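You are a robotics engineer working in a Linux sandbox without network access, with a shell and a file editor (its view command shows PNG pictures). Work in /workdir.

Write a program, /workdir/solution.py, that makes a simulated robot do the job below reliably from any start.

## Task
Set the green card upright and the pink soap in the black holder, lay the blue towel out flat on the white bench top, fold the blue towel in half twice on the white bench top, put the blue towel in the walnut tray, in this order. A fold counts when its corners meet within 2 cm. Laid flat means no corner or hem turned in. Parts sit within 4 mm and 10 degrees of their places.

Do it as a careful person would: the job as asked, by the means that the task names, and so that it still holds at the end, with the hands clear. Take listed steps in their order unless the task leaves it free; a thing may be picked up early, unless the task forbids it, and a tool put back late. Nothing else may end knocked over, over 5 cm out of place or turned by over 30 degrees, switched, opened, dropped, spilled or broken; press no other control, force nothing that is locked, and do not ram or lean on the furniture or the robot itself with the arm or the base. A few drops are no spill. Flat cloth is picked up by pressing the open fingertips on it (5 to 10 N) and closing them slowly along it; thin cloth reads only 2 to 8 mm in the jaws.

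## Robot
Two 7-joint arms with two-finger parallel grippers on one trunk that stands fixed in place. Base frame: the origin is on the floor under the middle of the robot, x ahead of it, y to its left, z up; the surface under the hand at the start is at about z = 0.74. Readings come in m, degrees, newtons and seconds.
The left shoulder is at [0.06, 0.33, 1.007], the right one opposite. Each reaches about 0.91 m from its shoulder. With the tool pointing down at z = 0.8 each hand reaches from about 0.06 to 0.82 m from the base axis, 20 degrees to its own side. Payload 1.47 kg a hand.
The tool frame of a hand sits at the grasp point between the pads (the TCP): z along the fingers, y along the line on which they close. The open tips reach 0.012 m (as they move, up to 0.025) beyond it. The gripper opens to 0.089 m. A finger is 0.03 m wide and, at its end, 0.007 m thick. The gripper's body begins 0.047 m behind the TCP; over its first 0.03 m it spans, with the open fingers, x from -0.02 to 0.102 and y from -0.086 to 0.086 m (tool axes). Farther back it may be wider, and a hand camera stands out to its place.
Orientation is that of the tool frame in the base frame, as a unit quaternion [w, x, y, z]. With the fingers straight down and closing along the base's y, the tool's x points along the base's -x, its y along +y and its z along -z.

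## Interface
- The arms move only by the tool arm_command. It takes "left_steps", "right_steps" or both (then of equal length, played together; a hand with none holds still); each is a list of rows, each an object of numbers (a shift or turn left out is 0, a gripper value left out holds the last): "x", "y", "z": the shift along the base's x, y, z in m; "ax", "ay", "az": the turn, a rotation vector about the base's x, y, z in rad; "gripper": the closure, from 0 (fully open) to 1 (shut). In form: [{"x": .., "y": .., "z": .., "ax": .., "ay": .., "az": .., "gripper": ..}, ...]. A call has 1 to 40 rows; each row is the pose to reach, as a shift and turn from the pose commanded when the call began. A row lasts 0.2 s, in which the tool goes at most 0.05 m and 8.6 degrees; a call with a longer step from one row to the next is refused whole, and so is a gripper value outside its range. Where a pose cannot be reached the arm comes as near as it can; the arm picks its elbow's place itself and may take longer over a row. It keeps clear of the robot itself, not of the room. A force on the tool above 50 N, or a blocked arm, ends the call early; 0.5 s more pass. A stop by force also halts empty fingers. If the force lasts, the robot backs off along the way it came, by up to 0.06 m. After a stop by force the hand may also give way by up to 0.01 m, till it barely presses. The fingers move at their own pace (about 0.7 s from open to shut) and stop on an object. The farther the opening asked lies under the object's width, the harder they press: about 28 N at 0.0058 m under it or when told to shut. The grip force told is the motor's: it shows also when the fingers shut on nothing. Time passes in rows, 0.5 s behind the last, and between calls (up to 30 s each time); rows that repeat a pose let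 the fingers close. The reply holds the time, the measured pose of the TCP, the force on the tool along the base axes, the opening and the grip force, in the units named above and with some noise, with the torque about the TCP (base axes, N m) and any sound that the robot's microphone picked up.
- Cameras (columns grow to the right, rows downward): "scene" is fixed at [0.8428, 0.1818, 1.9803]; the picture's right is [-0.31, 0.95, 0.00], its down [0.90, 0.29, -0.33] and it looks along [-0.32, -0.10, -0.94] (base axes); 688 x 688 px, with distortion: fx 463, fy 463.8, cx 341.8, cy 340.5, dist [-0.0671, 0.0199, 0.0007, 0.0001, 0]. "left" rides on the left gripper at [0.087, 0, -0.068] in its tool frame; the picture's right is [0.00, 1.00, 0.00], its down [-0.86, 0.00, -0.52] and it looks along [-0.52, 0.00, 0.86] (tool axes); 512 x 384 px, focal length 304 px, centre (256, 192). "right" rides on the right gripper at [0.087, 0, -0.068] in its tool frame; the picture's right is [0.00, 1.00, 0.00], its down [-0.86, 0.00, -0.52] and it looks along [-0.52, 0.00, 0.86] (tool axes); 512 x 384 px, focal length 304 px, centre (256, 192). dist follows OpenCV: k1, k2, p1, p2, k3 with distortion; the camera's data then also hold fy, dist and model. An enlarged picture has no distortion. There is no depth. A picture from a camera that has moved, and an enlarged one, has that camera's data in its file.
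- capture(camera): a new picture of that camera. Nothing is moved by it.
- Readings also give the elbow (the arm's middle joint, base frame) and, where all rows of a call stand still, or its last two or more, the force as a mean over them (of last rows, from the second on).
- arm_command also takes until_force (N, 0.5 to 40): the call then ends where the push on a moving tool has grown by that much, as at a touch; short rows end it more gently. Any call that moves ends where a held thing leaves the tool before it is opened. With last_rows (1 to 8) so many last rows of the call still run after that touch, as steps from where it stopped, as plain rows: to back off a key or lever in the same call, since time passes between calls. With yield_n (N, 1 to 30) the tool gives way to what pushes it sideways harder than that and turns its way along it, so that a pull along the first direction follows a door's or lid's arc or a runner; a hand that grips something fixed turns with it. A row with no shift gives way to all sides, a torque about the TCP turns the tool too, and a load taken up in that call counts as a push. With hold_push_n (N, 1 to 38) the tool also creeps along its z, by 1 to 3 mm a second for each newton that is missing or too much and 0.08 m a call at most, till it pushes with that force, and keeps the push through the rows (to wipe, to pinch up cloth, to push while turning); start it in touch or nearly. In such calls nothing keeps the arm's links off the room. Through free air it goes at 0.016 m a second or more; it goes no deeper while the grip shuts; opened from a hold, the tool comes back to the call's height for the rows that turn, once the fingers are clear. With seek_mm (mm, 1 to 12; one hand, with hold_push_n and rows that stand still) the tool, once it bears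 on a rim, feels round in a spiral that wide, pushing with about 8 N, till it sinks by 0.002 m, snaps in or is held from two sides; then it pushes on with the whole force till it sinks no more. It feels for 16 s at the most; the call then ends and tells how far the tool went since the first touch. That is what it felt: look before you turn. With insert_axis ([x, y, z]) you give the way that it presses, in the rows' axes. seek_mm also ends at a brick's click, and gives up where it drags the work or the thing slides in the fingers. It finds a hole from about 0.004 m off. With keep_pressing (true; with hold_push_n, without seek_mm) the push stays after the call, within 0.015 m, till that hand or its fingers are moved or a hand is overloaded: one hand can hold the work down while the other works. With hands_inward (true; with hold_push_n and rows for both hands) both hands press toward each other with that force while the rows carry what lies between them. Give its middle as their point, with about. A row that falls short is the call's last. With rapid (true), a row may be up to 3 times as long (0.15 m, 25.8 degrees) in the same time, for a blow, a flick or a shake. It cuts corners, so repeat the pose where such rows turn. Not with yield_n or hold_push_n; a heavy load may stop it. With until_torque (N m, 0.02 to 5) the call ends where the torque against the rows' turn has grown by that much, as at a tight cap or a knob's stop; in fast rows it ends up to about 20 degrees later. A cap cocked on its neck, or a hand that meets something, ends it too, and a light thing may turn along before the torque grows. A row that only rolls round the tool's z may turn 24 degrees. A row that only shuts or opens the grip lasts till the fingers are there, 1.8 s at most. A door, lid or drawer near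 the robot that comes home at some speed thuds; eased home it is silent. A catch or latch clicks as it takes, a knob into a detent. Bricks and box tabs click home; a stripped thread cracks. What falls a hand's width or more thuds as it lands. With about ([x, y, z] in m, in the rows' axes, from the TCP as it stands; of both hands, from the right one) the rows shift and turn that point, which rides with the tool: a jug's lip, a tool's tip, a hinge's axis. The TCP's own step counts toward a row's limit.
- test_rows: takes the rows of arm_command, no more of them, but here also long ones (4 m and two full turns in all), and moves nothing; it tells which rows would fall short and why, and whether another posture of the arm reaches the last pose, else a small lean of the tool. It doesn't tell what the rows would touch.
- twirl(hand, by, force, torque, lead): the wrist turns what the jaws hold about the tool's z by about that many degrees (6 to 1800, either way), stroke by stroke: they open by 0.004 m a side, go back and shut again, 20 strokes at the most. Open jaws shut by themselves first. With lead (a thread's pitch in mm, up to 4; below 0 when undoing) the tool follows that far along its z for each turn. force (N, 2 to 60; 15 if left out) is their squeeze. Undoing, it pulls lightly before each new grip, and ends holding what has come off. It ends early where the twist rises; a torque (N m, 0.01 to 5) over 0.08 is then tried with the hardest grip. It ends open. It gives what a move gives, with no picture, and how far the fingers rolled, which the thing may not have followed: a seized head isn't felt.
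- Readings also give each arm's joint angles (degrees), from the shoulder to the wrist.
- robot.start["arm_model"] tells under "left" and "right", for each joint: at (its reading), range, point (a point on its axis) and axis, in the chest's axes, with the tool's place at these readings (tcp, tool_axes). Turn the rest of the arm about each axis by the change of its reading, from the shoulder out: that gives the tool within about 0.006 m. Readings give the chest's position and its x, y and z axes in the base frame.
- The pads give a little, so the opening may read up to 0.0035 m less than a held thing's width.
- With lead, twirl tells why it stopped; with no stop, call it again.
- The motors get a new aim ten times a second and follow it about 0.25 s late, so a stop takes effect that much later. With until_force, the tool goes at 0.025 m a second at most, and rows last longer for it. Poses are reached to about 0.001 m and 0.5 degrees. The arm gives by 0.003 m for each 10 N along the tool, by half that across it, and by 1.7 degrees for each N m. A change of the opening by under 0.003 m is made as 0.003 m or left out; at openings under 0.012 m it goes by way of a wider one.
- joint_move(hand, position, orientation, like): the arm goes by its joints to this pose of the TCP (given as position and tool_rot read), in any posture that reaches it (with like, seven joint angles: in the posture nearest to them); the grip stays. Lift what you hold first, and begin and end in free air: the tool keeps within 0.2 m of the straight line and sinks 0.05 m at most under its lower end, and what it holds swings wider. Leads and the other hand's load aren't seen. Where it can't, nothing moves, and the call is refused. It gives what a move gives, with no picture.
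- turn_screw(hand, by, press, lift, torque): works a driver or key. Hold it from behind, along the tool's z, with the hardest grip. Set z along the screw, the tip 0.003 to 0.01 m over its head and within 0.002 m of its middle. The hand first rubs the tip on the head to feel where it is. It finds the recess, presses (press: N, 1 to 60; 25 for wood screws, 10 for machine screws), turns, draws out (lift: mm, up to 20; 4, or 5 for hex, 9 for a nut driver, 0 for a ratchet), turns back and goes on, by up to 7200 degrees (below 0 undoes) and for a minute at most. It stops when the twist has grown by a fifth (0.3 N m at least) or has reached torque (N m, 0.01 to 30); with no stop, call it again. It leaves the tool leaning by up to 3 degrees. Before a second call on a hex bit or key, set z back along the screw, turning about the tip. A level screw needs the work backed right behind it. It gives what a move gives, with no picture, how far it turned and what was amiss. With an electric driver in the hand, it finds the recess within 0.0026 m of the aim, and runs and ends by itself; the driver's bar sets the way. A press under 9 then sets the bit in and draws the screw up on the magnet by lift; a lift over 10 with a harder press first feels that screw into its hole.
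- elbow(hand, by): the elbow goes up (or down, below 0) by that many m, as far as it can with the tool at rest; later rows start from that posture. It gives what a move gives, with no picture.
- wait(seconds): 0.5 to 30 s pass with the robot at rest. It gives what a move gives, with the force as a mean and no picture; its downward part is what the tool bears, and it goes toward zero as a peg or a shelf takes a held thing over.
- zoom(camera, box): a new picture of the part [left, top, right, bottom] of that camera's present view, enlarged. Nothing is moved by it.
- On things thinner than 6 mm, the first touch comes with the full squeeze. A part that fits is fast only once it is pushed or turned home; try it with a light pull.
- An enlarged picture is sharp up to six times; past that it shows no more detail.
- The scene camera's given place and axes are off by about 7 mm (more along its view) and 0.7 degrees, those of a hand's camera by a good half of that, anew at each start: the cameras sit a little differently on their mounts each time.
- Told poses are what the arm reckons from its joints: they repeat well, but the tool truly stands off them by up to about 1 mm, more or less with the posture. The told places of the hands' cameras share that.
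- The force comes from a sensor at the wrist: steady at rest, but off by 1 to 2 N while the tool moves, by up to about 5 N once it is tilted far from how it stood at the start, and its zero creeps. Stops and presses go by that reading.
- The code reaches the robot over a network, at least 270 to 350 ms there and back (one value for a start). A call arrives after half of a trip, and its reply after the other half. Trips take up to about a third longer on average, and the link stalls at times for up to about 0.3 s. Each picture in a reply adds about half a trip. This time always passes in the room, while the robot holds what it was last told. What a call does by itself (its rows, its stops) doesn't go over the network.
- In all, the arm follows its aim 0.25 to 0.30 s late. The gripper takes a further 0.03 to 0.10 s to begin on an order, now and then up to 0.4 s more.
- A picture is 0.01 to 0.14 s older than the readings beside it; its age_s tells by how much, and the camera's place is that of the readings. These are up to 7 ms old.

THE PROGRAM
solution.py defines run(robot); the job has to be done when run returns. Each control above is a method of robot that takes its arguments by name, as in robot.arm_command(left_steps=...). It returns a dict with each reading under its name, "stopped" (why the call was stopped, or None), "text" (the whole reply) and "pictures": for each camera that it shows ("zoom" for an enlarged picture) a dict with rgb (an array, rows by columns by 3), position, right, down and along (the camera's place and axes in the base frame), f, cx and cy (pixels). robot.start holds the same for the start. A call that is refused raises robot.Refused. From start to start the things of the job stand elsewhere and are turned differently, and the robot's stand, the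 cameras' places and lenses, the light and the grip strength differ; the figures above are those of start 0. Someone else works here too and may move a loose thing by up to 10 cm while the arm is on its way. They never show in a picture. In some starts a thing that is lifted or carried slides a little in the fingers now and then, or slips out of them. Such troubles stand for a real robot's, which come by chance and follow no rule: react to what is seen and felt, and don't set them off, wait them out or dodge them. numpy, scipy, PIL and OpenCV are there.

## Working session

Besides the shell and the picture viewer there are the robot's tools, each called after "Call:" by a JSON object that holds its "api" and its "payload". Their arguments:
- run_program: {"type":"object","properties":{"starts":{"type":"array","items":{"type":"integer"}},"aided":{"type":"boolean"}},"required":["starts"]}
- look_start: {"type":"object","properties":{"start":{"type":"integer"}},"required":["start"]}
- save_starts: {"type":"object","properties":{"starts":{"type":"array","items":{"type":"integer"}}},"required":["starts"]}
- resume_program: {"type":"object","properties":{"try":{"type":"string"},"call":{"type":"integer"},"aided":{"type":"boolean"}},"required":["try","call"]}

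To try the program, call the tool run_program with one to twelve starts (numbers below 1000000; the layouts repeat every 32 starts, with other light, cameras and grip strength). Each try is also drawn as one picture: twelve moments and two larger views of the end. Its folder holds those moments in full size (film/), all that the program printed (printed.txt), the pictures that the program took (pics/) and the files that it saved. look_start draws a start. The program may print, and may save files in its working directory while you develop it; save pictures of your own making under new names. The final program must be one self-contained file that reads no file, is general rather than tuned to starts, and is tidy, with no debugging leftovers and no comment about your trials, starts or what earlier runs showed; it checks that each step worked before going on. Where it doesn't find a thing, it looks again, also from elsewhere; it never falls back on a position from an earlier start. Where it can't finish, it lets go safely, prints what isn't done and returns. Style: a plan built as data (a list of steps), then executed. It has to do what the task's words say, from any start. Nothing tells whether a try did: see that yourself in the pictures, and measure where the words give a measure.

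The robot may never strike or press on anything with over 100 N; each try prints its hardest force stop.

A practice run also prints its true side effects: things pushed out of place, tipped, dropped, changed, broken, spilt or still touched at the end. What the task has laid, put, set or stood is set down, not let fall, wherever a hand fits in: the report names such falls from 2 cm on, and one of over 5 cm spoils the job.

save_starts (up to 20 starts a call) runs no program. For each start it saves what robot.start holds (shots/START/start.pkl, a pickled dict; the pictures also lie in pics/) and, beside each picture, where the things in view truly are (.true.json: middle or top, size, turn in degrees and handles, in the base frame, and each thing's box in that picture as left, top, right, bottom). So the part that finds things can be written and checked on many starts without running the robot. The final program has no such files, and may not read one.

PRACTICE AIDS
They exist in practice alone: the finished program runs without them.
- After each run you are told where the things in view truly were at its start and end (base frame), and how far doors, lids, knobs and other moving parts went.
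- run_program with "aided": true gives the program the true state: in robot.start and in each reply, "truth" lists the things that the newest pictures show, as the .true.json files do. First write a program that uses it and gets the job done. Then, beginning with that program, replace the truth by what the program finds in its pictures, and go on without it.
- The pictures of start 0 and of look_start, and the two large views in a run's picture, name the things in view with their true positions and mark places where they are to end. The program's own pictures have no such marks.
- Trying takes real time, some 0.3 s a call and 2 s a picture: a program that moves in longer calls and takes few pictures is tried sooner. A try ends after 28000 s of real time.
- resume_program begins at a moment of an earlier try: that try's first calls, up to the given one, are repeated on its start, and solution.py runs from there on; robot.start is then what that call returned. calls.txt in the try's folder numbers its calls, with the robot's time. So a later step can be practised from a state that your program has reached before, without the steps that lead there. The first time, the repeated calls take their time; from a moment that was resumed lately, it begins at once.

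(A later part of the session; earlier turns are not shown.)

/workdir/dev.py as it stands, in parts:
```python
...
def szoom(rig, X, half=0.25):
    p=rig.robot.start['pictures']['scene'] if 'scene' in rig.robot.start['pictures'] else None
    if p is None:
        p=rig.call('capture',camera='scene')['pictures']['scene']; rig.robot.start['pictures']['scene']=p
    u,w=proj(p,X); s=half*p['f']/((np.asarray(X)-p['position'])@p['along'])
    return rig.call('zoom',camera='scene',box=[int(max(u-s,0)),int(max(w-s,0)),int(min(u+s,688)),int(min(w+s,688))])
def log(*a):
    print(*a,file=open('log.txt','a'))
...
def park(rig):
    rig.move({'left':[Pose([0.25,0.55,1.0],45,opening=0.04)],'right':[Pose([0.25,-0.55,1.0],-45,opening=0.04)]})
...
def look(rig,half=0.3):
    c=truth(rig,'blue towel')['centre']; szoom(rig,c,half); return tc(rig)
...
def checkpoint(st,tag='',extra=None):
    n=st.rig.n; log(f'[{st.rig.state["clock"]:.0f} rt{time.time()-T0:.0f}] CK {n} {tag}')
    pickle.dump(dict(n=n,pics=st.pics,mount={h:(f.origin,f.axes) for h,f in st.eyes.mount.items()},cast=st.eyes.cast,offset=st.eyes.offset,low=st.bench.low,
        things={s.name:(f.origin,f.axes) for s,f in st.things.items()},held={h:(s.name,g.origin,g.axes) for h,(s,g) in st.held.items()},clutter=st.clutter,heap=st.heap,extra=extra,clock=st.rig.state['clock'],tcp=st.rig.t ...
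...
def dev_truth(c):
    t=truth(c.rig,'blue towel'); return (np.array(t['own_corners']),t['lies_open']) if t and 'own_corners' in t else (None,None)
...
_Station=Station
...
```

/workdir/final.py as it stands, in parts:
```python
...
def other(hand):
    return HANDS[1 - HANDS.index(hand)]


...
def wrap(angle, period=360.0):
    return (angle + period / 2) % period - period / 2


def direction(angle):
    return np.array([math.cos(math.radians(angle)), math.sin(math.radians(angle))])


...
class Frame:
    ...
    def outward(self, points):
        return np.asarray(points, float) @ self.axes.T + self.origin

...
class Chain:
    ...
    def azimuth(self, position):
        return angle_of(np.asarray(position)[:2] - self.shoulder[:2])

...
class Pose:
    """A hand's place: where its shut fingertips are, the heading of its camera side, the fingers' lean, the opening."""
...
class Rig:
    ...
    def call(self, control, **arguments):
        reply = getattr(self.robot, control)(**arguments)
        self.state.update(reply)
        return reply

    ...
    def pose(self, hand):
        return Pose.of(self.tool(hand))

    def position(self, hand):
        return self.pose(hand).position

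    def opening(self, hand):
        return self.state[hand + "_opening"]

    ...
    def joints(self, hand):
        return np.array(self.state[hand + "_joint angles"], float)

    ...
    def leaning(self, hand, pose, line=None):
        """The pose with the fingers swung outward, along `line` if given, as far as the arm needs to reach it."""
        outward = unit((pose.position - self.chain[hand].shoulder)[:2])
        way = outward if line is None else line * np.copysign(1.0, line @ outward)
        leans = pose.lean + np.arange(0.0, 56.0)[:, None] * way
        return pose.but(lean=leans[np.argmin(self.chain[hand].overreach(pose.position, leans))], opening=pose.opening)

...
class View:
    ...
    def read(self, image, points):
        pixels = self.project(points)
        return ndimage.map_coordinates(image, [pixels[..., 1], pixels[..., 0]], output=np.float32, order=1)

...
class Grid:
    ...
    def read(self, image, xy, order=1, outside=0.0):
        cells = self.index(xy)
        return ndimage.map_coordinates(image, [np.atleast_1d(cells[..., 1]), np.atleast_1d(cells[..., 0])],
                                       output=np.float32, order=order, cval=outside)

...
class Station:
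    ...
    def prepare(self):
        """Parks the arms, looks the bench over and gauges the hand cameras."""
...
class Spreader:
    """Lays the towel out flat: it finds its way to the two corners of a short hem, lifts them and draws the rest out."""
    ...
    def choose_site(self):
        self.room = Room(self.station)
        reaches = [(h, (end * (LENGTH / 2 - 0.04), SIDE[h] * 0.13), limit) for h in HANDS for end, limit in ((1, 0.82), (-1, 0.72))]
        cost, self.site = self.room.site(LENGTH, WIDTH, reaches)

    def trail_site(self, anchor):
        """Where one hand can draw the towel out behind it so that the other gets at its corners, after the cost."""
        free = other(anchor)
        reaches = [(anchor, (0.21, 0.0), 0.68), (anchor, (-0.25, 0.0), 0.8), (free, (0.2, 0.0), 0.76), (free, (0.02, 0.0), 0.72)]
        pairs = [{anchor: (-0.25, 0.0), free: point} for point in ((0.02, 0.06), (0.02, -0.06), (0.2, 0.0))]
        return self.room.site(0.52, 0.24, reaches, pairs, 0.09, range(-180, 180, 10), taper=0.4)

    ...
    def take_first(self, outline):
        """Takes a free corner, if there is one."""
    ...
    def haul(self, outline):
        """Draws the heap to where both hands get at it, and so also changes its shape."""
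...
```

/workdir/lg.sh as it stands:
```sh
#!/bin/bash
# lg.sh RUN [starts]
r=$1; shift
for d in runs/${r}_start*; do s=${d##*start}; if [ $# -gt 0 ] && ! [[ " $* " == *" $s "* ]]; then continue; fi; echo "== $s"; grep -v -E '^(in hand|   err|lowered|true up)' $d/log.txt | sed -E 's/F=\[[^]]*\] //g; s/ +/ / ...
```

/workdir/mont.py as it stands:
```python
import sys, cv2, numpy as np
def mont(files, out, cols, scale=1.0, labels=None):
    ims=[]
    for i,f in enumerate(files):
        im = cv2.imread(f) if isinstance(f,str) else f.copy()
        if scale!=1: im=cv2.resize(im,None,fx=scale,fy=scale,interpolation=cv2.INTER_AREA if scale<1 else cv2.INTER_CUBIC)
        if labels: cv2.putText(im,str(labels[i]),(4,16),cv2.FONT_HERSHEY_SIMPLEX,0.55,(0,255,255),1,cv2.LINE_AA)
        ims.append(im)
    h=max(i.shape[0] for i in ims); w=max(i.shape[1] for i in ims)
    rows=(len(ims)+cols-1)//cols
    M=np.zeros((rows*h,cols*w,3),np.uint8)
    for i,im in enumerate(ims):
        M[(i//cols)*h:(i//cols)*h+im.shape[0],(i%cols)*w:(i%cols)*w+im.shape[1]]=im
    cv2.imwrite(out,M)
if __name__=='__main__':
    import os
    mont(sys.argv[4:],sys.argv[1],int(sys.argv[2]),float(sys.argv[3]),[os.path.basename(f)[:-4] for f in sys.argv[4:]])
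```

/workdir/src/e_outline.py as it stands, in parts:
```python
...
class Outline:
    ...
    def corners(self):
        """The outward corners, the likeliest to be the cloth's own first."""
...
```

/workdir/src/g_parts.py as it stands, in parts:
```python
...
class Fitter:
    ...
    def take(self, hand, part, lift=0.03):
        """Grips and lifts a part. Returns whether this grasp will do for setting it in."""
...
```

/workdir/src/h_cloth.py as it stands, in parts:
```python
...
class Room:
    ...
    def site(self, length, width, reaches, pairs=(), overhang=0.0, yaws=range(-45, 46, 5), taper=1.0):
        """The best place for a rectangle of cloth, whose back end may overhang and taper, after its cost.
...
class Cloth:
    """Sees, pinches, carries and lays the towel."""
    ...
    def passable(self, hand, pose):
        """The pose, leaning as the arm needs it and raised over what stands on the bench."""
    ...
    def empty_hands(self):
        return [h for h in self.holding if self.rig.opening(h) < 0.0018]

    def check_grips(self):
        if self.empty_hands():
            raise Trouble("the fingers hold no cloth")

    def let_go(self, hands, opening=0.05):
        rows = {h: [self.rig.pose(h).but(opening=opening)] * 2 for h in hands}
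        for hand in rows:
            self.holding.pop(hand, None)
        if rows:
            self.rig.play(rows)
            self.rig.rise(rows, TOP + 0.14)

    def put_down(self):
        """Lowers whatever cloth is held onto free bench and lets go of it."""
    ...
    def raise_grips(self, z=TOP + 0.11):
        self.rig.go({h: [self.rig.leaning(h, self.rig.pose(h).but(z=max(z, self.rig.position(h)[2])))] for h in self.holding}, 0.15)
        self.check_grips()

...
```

View /workdir/v/a.png

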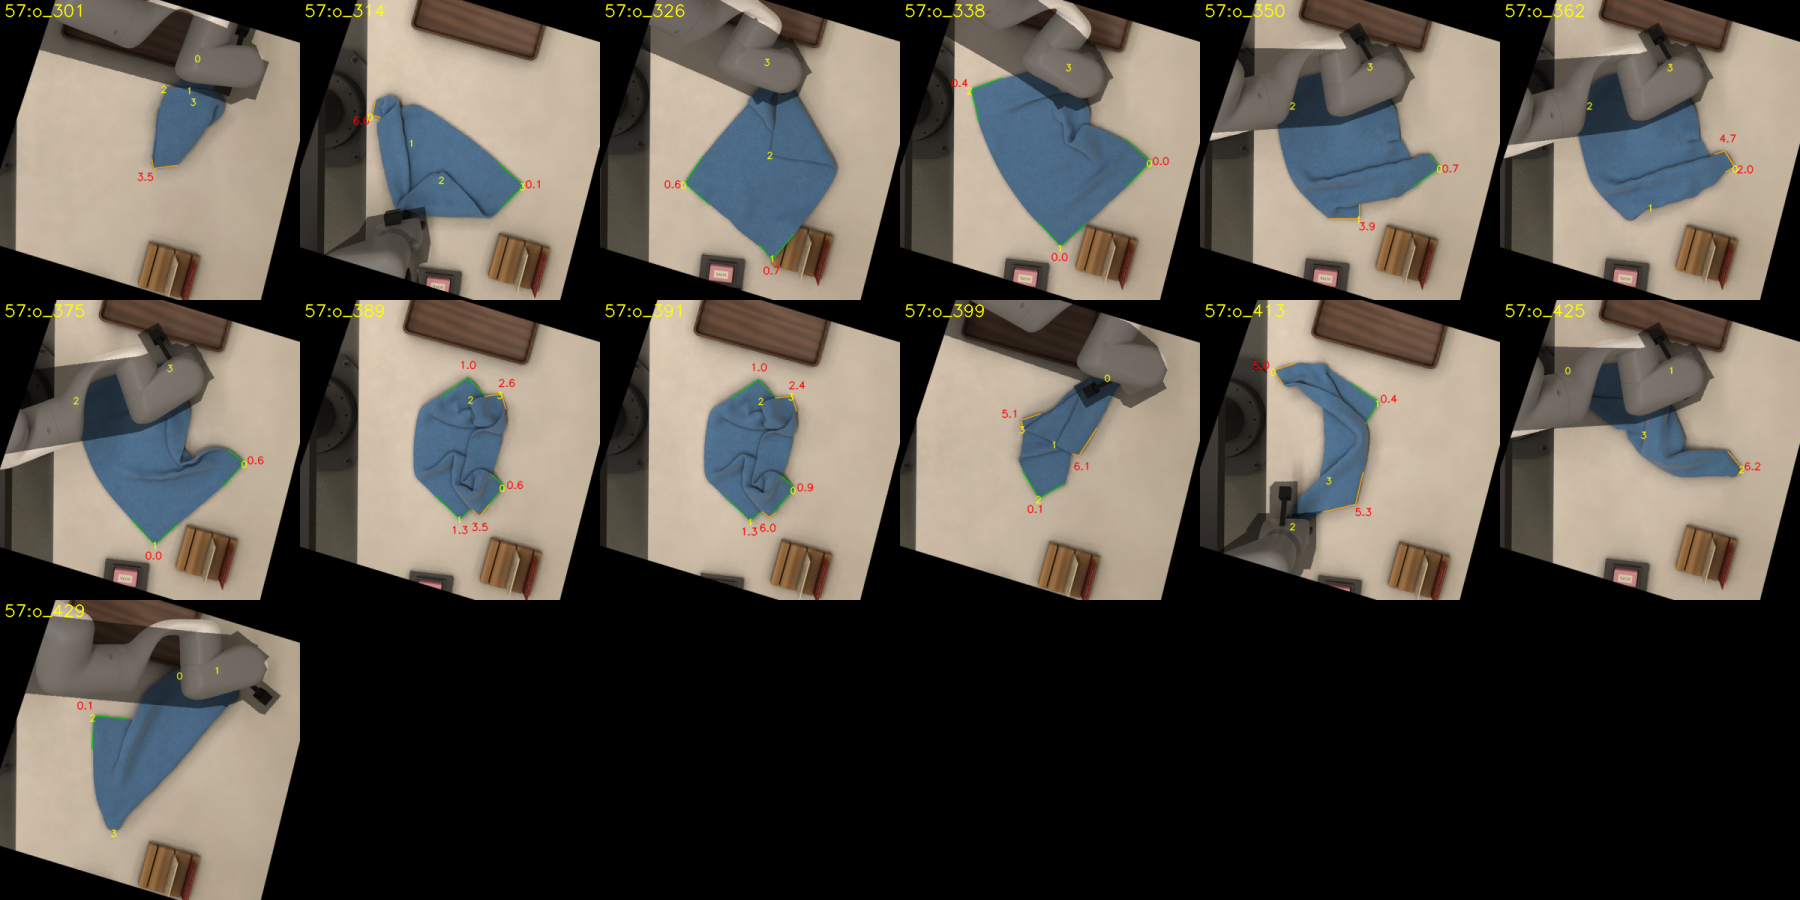

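```bash
cd /workdir && cat t15.py t20.py t21.py; cat sheet.py; ls shots | tr '\n' ' '
```

```text
exec(open('/workdir/dev.py').read())
from lay import layout, rect
import sys
def log(*a): pass
START=pickle.load(open('shots/0/start.pkl','rb'))
class FakeRobot:
    class Refused(Exception): pass
    def __init__(s): s.start=dict(START)
def fake(s):
    T=layout(s); st=_Station.__new__(_Station); st.rig=Rig(FakeRobot()); st.eyes=None
    st.bench=Bench.__new__(Bench); st.bench.low=np.array(T['white bench top']['top'][:2])-Bench.SIZE/2
    tr=T.get('walnut tray') or T['tray']; c=tr.get('centre',tr.get('top')); H=T['black holder']; G=T['green card']
    st.things={HOLDER:Frame.level(at_height(H['centre'],TOP),H['yaw']),TRAY:Frame.level(at_height(c,TOP),tr['yaw'] if abs(wrap(tr['yaw'],180))<45 else tr['yaw']+90)}
    rc=np.array(G['centre'][:2])+0.042*direction(G['yaw']+90)
    if 'oak card rack' in T: rc=T['oak card rack']['centre']
    st.clutter=Frame.level(at_height(rc,TOP),G['yaw']).outward([(x,y,0) for x in np.arange(-0.05,0.051,0.006) for y in np.arange(-0.063,0.064,0.006)])[:,:2]
    st.held={}; st.pinching={}; st.heap=np.zeros((0,2)); return st
def canvas(st,S=190):
    im=np.full((int(1.1*S),int(1.5*S),3),255,np.uint8); y0=st.bench.low[1]+0.695
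    P=lambda p: np.round(np.stack([(0.75+y0-np.asarray(p)[...,1])*S,(1.07-np.asarray(p)[...,0])*S],-1)).astype(np.int32)
    cv2.fillPoly(im,[P(rect(st.bench.low+Bench.SIZE/2,Bench.SIZE,0))],(225,225,225))
    for sh,col in((HOLDER,(0,0,0)),(TRAY,(30,60,120))): cv2.fillPoly(im,[P(rect(st.things[sh].origin,sh.size,st.things[sh].yaw))],col)
    cv2.fillPoly(im,[cv2.convexHull(P(st.clutter))],(0,150,200))
    for sy,col in((0.33,(0,160,0)),(-0.33,(0,0,255))): cv2.circle(im,tuple(P([0.06,sy]).tolist()),4,col,-1)
    cv2.rectangle(im,(0,0),(im.shape[1]-1,im.shape[0]-1),(0,0,0),1); return im,P
def save(ims):
    ims+=[ims[0]*0]*(-len(ims)%6); cv2.imwrite('v/a.png',np.vstack([np.hstack(ims[i:i+6]) for i in range(0,len(ims),6)]))
if __name__=='__main__':
    ims=[]
    for s in range(32):
        st=fake(s); t=time.time(); S=Spreader(Cloth(st)); S.choose_site(); S.doubts={h:0 for h in HANDS}
        im,P=canvas(st); cv2.polylines(im,[P(rect(S.site.origin,(LENGTH,WIDTH),S.site.yaw))],True,(255,120,0),1); txt=f'{s}'
        for h,col in(('left',(0,160,0)),('right',(0,0,255))):
            c,f=S.trail_site(h); a,b=P(f.outward([(0.22,0,0),(-0.25,0,0)])).tolist(); cv2.arrowedLine(im,a,b,col,1,cv2.LINE_AA); txt+=' %.1f'%c
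        for span,col in((0.40,(200,0,200)),):
            an,way,w,f=S.wide_site(span); cv2.polylines(im,[P(rect(f.origin,(0.28,w),f.yaw))],True,col,1); cv2.circle(im,P(f.outward((0.14*way,SIDE[an]*w/2,0))).tolist(),4,col,-1)
        cv2.putText(im,txt+' t%.1f'%(time.time()-t),(2,12),0,0.45,(0,0,0),1); ims.append(im)
    save(ims)
exec(open('/workdir/t15.py').read().split("if __name__")[0])
for s in range(32):
    st=fake(s); c=Cloth(st); S=Spreader(c); S.choose_site(); F=Folder(c); site=S.site; way=site.axes[:2,0]
    pull=F.pull(site.outward([(-0.22,0.147,0),(-0.22,-0.147,0)])[:,:2],way)+0.01
    T=Frame(site.origin-site.axes[:,0]*pull,site.axes)
    K=lambda p,e: Corner(T.outward((*p,0))[:2],[T.axes[:2,:2]@x for x in e])
    L=[]
    def log(*a): L.append(a)
    F.share_out(K((0.005,-0.15),[(1,0),(0,1)]),K((0.22,-0.15),[(-1,0),(0,1)]),T.axes[:2,1])
    o=L[-1][1]; raised=max([l[2] for l in L if l[0]=='  raised'],default=0)
    def log(*a): pass
    tw=T@Frame.level((0.112,0.003,0),0); opts=[]
    for hand in HANDS:
        cost,facing=c.approach(hand,F.crease_pinch(tw)); path=F.carrying(hand,facing,tw,F.LIFT)+F.carrying(hand,facing,F.bed(tw),F.LAY)
        opts.append((round(float(cost+sum(c.effort(hand,p) for p in path)+3*(hand=='left')),1),hand,[round(p.lean@tw.axes[:2,0]) for p in path]))
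    print(s,'site',site.origin[:2].round(2),round(site.yaw),'pull %.2f'%pull,'f2 %.1f'%o[0],o[1][0][0],o[2],'raised %.3f'%raised,*min(opts))
exec(open('/workdir/t15.py').read().split("if __name__")[0])
ims=[]
for s in map(int,sys.argv[1:]):
    st=fake(s); S=Spreader(Cloth(st)); S.choose_site()
    im,P=canvas(st,330); cv2.polylines(im,[P(rect(S.site.origin,(LENGTH,WIDTH),S.site.yaw))],True,(255,120,0),1)
    for sy,col in((0.33,(0,160,0)),(-0.33,(0,0,255))):
        for r in (0.66,0.82): cv2.circle(im,tuple(P([0.06,sy]).tolist()),int(r*330),col,1)
    cv2.putText(im,f'{s} low {st.bench.low.round(2)}',(2,16),0,0.55,(0,0,0),1); ims.append(im)
ims+=[ims[0]*0]*(-len(ims)%4); cv2.imwrite('v/a.png',np.vstack([np.hstack(ims[i:i+4]) for i in range(0,len(ims),4)]))
import sys,glob
from mont import *
pat=sys.argv[1:]; fs=[]
H=int(pat.pop(0)); cols=int(pat.pop(0))
for p in pat: fs+=[f for f in sorted(glob.glob(p)) if '/000_' not in f]
ims=[cv2.imread(f) for f in fs]
ims=[cv2.resize(i,(int(i.shape[1]*H/i.shape[0]),H),interpolation=cv2.INTER_AREA) for i in ims]
mont(ims,'v/a.png',cols,1,[f.split('/')[1].split('start')[-1]+':'+f.split('/')[-1][:-4] for f in fs])
0 1 10 11 12 13 14 15 16 17 18 19 2 20 21 22 23 24 25 26 27 28 29 3 30 31 4 5 6 7 8 9 
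```

```bash
cd /workdir && time python3 t15.py
```

```text
real	1m32.169s
user	1m33.969s
sys	0m1.293s
```

View /workdir/v/a.png

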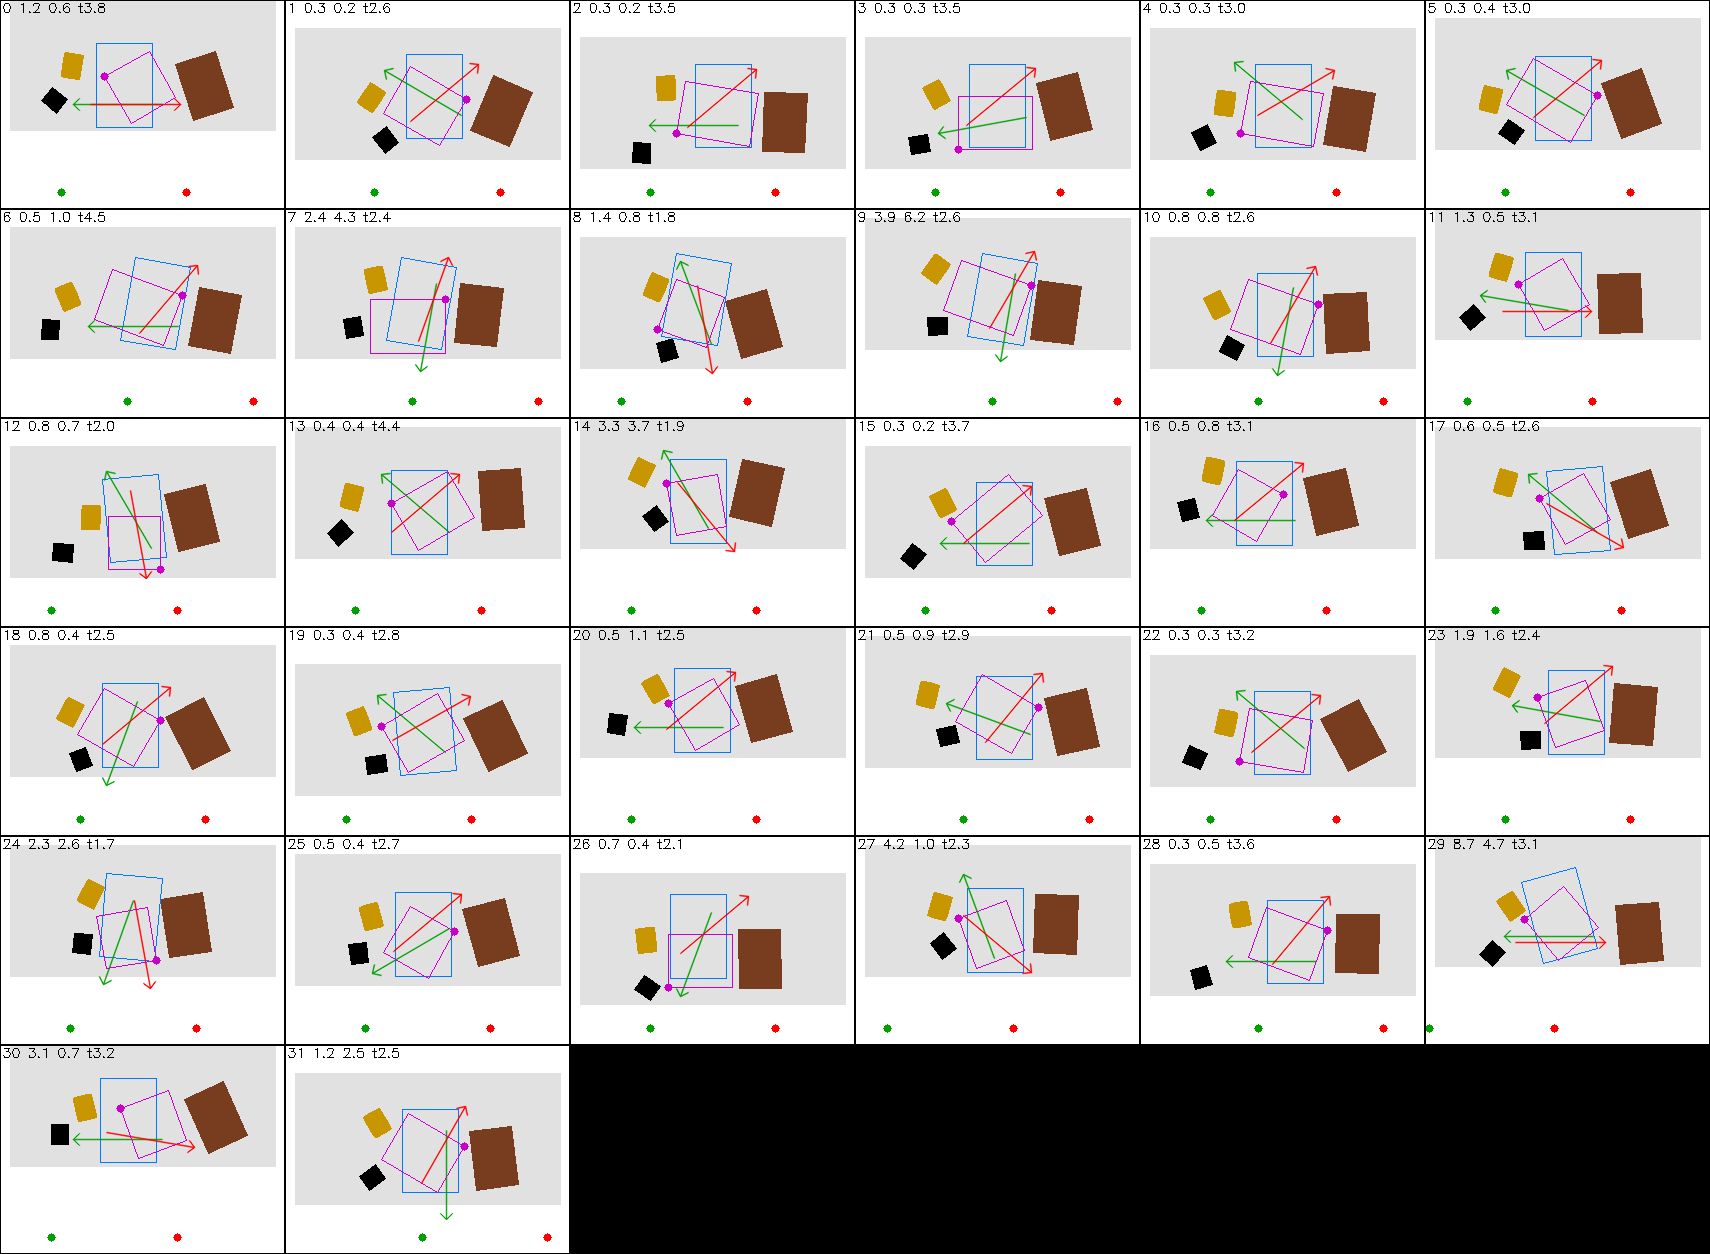

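```bash
cd /workdir && W=150 ./lg.sh 087 | grep -v "survey" | tail -n +191 | grep -E "stretched|flat\?|TRUE open|STEP|look|TROUBLE|trouble" | sed -E 's/stopped in row.*//' | head -120; python3 sheet.py 300 6 'runs/087_start57/o_4[4-9]*.png' 'runs/087_start57/o_[56]*.png' 'runs/087_start57/o_7[01]*.png'
```

```text
[1126.0 rt2337] stretched 0.399 
[1144 rt2389] look 443 area 0.59 open 0.7 | 0.7 #3 d4 | 4.1 #2 d4
[1170.0 rt2459] stretched 0.419 
[1186 rt2502] look 455 area 0.58 open 0.71 | 0.0 #3 d4 | 0.5 #2 d3
[1208.9 rt2558] stretched 0.417 
[1226 rt2604] look 468 area 0.58 open 0.74 | 0.1 #3 d4 | 4.6 #2 d4
TROUBLE no short hem of the towel could be taken
[1259 rt2688] look 482 area 0.35 open 0.36 | 0.1 #0 d5 | 0.3 #1 d4 | 3.8 #3 d9
 flat? [ -11. -276. -30. -314. -217. -223.] 0.985 1.189
[1259 rt2689] CK 483 STEP 3 lay the blue towel out flat
[1259 rt2691] look 484 area 0.35 open 0.36 | 0.1 #0 d5 | 0.3 #1 d4 | 3.5 #3 d9
[1286 rt2741] look 492 area 0.46 open 0.47 | 0.4 #3 d6
[1308.5 rt2798] stretched 0.496 
[1324 rt2838] look 505 area 0.32 open 0.35 | 0.7 #0 d80 | 2.7 #1 d6 | 3.0 #2 d5
[1344.4 rt2891] stretched 0.400 
[1359 rt2933] look 517 area 0.46 open 0.54 | 0.3 #1 d4 | 2.1 #0 d95
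[1379.9 rt2986] stretched 0.395 
[1394 rt3028] look 529 area 0.49 open 0.57 | 4.0 #1 d3 | 5.4 #0 d87
[1415.1 rt3085] stretched 0.500 l: p=[0.274 0.266 1.2 ] o=0.0047 r: p=[ 0.275 -0.234 1.2 ] o=0.0051
[1430 rt3133] look 542 area 0.30 open 0.33 | 0.5 #0 d84 | 4.2 #2 d6 | 4.9 #1 d5
[1451.6 rt3210] stretched 0.399 
[1468 rt3266] look 554 area 0.45 open 0.53 | 0.1 #1 d4 | 6.0 #1 d73
[1478 rt3297] look 557 area 0.31 open 0.37 | 3.3 #1 d6 | 4.1 #1 d45
TROUBLE no short hem of the towel could be taken
[1505 rt3377] look 570 area 0.28 open 0.29 | 5.1 #3 d97 | 5.5 #3 d2
 flat? [ -41. -344. -64. -261. -258. -251.] 0.985 1.15
[1505 rt3379] CK 571 STEP 3 lay the blue towel out flat
[1505 rt3381] look 572 area 0.28 open 0.29 | 5.0 #3 d97 | 5.5 #3 d2
[1535 rt3470] look 581 area 0.36 open 0.37 | 0.1 #1 d5 | 5.2 #0 d54
[1559.1 rt3572] stretched 0.424 
[1574 rt3630] look 593 area 0.19 open 0.29 | 0.9 #3 d92 | 2.1 #3 d5
[1595.9 rt3730] stretched 0.415 
[1613 rt3812] look 606 area 0.21 open 0.3 | 5.3 #3 d77
[1626 rt3854] look 610 area 0.39 open 0.47 | 0.0 #2 d3 | 0.1 #3 d5
[1652.7 rt3938] stretched 0.350 
[1668 rt3990] look 622 area 0.49 open 0.61 | 0.0 #3 d5
[1688.9 rt4052] stretched 0.499 l: p=[0.275 0.266 1.2 ] o=0.0051 r: p=[ 0.275 -0.234 1.2 ] o=0.0062
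[1705 rt4106] look 635 area 0.31 open 0.34 | 1.3 #2 d98 | 4.7 #0 d5 | 5.8 #3 d6
[1725.2 rt4163] stretched 0.424 
[1739 rt4211] look 647 area 0.49 open 0.53 | 0.0 #0 d7 | 0.8 #2 d97 | 4.7 #3 d5
TROUBLE no short hem of the towel could be taken
[1766 rt4290] look 660 area 0.31 open 0.32 | 1.2 #3 d86 | 3.0 #0 d5 | 5.5 #0 d74
 flat? [ -8. -269. -102. -246. -257. -212.] 0.985 1.011
[1766 rt4291] CK 661 STEP 3 lay the blue towel out flat
[1766 rt4293] look 662 area 0.31 open 0.32 | 1.6 #3 d86 | 3.0 #0 d5 | 5.5 #0 d74
[1790 rt4350] look 670 area 0.35 open 0.37 | 0.0 #1 d5 | 2.9 #0 d119
[1810.0 rt4420] stretched 0.402 
[1825 rt4469] look 682 area 0.43 open 0.55 | 3.9 #2 d96 | 5.1 #2 d6
[1829.9 rt4482] trouble a corner of the towel is not where it was l: p=[0.717 0.127 0.839] o=0.0495 r: p=[ 0.568 -0.14 0.763] o=0.0051
[1844 rt4525] look 688 area 0.37 open 0.42 | 0.0 #3 d6
[1871.1 rt4599] stretched 0.500 l: p=[0.276 0.266 1.201] o=0.0066 r: p=[ 0.275 -0.234 1.2 ] o=0.0047
[1885 rt4646] look 700 area 0.41 open 0.43 | 0.6 #0 d6 | 2.1 #3 d5
[1908.7 rt4723] stretched 0.224 
[1928 rt4763] look 715 area 0.76 open 0.78 | 0.0 #0 d5 | 0.1 #3 d8 | 0.3 #2 d86 | 4.7 #1 d33
 flat? [-92. -3. -46. 8. -26. -40.] 0.985 1.014
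 TRUE open 0.78 top 0.764
[1928 rt4763] CK 715 STEP 3 lay the blue towel out flat
[1928 rt4764] look 716 area 0.76 open 0.78 | 0.0 #0 d5 | 0.1 #3 d8 | 0.4 #2 d86
[1954 rt4811] look 724 area 0.41 open 0.46 | 0.0 #0 d6 | 0.3 #1 d83
[1975.0 rt4868] stretched 0.397 
[1992 rt4914] look 736 area 0.57 open 0.62 | 0.1 #1 d6 | 0.7 #0 d5
[2015.0 rt4973] stretched 0.392 
[2033 rt5022] look 749 area 0.53 open 0.58 | 0.0 #1 d7 | 2.6 #0 d5
[2054.5 rt5082] stretched 0.392 
[2070 rt5125] look 761 area 0.54 open 0.58 | 0.3 #1 d5 | 5.4 #0 d6
[2092.1 rt5182] stretched 0.500 l: p=[0.276 0.266 1.2 ] o=0.0051 r: p=[ 0.275 -0.234 1.199] o=0.0051
[2108 rt5227] look 774 area 0.48 open 0.52 | 1.4 #0 d4 | 5.4 #2 d7
[2127.7 rt5278] stretched 0.392 
[2144 rt5319] look 786 area 0.58 open 0.63 | 0.1 #1 d5 | 0.4 #0 d3
[2166.4 rt5380] stretched 0.392 
[2181 rt5428] look 798 area 0.58 open 0.63 | 0.2 #1 d5 | 2.8 #0 d4
TROUBLE no short hem of the towel could be taken
[2215 rt5508] look 812 area 0.36 open 0.37 | 0.1 #1 d68 | 2.7 #3 d55 | 3.6 #0 d0 | 4.0 #2 d4
 flat? [ -91. -183. -203. -144. -179. -269.] 0.985 1.265
[2215 rt5510] CK 813 STEP 3 lay the blue towel out flat
[2215 rt5511] look 814 area 0.36 open 0.37 | 0.1 #0 d2 | 0.2 #1 d68 | 2.6 #3 d55 | 3.9 #2 d5
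[2242 rt5573] look 822 area 0.36 open 0.43 | 0.2 #3 d138 | 4.4 #3 d6 | 5.9 #0 d4
[2266.7 rt5650] stretched 0.423 
[2284 rt5700] look 835 area 0.38 open 0.44 | 1.1 #3 d5 | 3.5 #2 d129
[2306.2 rt5764] stretched 0.414 
[2321 rt5806] look 847 area 0.41 open 0.46 | 0.9 #0 d15 | 1.3 #3 d3 | 2.6 #2 d129
[2347.7 rt5877] stretched 0.409 
[2366 rt5924] look 860 area 0.33 open 0.45 | 3.7 #3 d2 | 5.4 #3 d121
[2390.8 rt5991] stretched 0.425 
[2406 rt6037] look 872 area 0.20 open 0.33 | 3.8 #2 d107
[2427.1 rt6102] stretched 0.403 
[2441 rt6149] look 884 area 0.18 open 0.31 | 5.2 #3 d59
[2451 rt6180] look 887 area 0.38 open 0.46 | 0.0 #3 d5
TROUBLE no short hem of the towel could be taken
[2480 rt6250] look 901 area 0.38 open 0.39 | 0.0 #0 d47 | 0.2 #2 d5 | 1.3 #1 d51
 flat? [-123. -139. -136. -210. -211. -227.] 0.985 1.186
[2480 rt6251] CK 902 STEP 3 lay the blue towel out flat
[2480 rt6253] look 903 area 0.38 open 0.39 | 0.1 #0 d47 | 0.3 #2 d5 | 1.1 #1 d51
[2502.9 rt6298] stretched 0.285 
[2517 rt6334] look 918 area 0.31 open 0.32 | 1.4 #0 d21 | 2.0 #1 d77 | 2.6 #2 d93 | 3.5 #2 d23
 flat? [ -50. -263. 27. -335. -236. -204.] 0.985 1.129
[2517 rt6335] CK 919 STEP 3 lay the blue towel out flat
[2517 rt6337] look 920 area 0.31 open 0.32 | 1.4 #0 d21 | 1.8 #1 d76 | 2.0 #2 d91 | 5.0 #2 d22
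[2543 rt6379] look 928 area 0.32 open 0.34 | 0.1 #3 d7 | 0.4 #2 d6
[2571.7 rt6458] stretched 0.411 
[2586 rt6498] look 940 area 0.51 open 0.66 | 1.2 #0 d13 | 4.1 #1 d35
[2591.2 rt6509] trouble a corner of the towel is not where it was l: p=[0.729 0.076 0.84 ] o=0.0499 r: p=[ 0.569 -0.14 0.762] o=0.0062
[2606 rt6544] look 946 area 0.38 open 0.44 | 5.3 #1 d5
[2616 rt6570] look 949 area 0.46 open 0.54 | 0.1 #1 d5
[2639.8 rt6631] stretched 0.496 
[2655 rt6675] look 961 area 0.46 open 0.48 | 0.0 #0 d6 | 0.1 #2 d4
[2674.7 rt6735] stretched 0.234 
[2688 rt6770] look 975 area 0.90 open 0.91 | 0.0 #2 d4 | 0.0 #0 d7 | 0.2 #1 d6 | 3.2 #3 d4
 flat? [ 2. -65. -16. 4. -29. -32.] 0.985 1.03
 TRUE open 0.91 top 0.776
```

View /workdir/v/a.png

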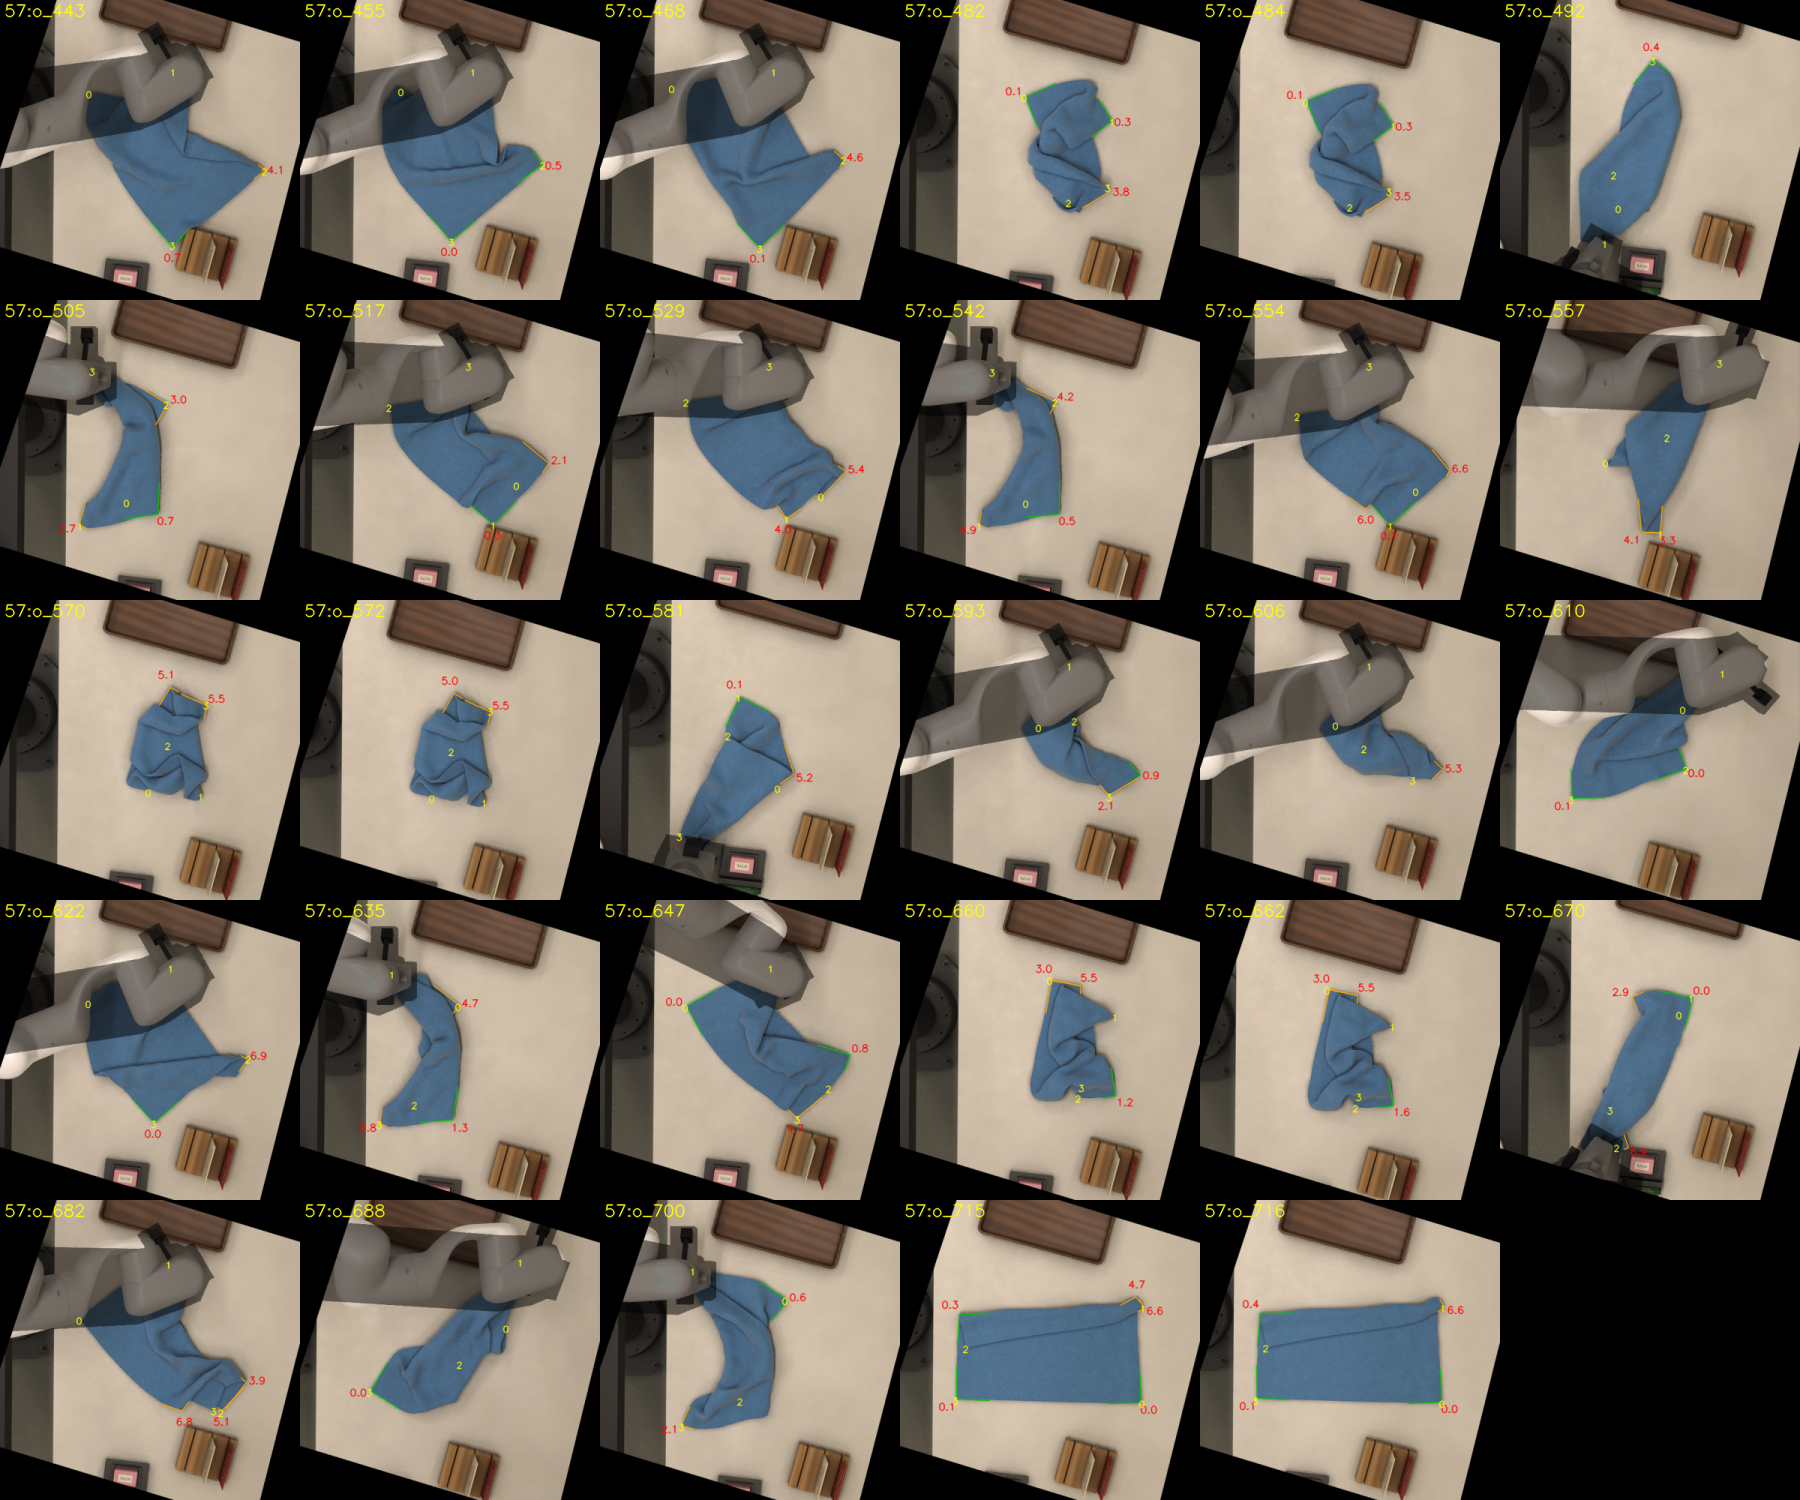

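```bash
cd /workdir && cat >> dev.py <<'EOF'
def held_id(c,hand):
    C,_=dev_truth(c); return int(np.linalg.norm(C-c.rig.position(hand),axis=1).argmin())
def dev_trail(c,O,tag):
    C,op=dev_truth(c)
    if C is None: return
    h,=c.holding; a=held_id(c,h); p=c.rig.position(h)[:2]; out=[]
    for name,i in (('D',a^1),('B',3-a),('C',a^2)):
        near=[k for k in O.corners if np.linalg.norm(k.tip-C[i,:2])<0.018]
        out.append('%s r%.2f z%2.0f in%3.0f %s'%(name,np.linalg.norm(C[i,:2]-p),(C[i,2]-TOP)*1000,1000*np.linalg.norm(O.border-C[i,:2],axis=1).min(),'dbt%4.1f'%near[0].doubt if near else '  -    '))
    log('  TRAIL',c.rig.n,tag,h[0],'#%d'%a,'open %.2f'%op,'q3 %.0f'%c.rig.joints(h)[2],' | '.join(out))
EOF
cat > solution.py <<'EOF'
exec(open('/workdir/dev.py').read())
def run(robot):
    st=_Station(robot); st.pics=robot.start['pictures']; st.prepare(); c=Cloth(st); S=Spreader(c); S.choose_site(); checkpoint(st,'ready')
    sites={h:S.trail_site(h)[1] for h in HANDS}
    for rnd in range(3):
        try:
            if not c.holding:
                for _ in range(3):
                    O=c.look()
                    if S.take_first(O): break
                    S.haul(O)
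            h,=c.holding; site=sites[h]
            c.rig.call('capture',camera='scene'); C,_=dev_truth(c); a=held_id(c,h); hem=direction(c.rig.pose(h).heading-c.holding[h])
            log('GRIP',h,a,'off',((C[a]-c.rig.position(h))*1000).round(),'opening',c.rig.opening(h))
            for k,roll in enumerate((-120,-30,60,140,-75)):
                c.park(); c.raise_grips()
                style=(k+rnd)%2
                stops=[(0.21,0.55),(0.2,0.5),(-0.2,0.08),(-0.25,0.04)] if style==0 else [(0.21,0.55),(0.2,0.48),(0.1,0.3),(-0.05,0.06),(-0.25,0.03)]
                hd=c.rig.chain[h].azimuth(site.origin)+roll
                P=[c.passable(h,Pose(site.outward((x,0,z)),hd)) for x,z in stops]
                if k: P=[c.rig.leaning(h,c.rig.pose(h).but(position=site.outward((-0.02,0,0.42))))]+P
                c.rig.go({h:P},0.22); c.check_grips(); c.centre=site.origin[:2]
                O=c.look(); dev_trail(c,O,'style%d hem%4.0f'%(style,wrap(hd-c.holding[h]-site.yaw)))
            g=other(h); p=c.rig.position(h)[:2]
            opts=[(S.cost(g,k,e)+k.doubt,i,j) for i,k in enumerate(O.corners) for j,e in enumerate(k.edges) if np.linalg.norm(k.tip-p)>0.16]
            cost,i,j=min(opts,default=(99,0,0))
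            if cost<15:
                S.take({g:O.corners[i]},{g:O.corners[i].edges[j]}); c.let_go([h])
            else: c.put_down()
        except Trouble as t:
            log('TROUBLE',t); c.let_go(c.empty_hands())
            if len(c.holding)==2: c.let_go([h])
    c.put_down()
EOF
```

```text
(no output)
```

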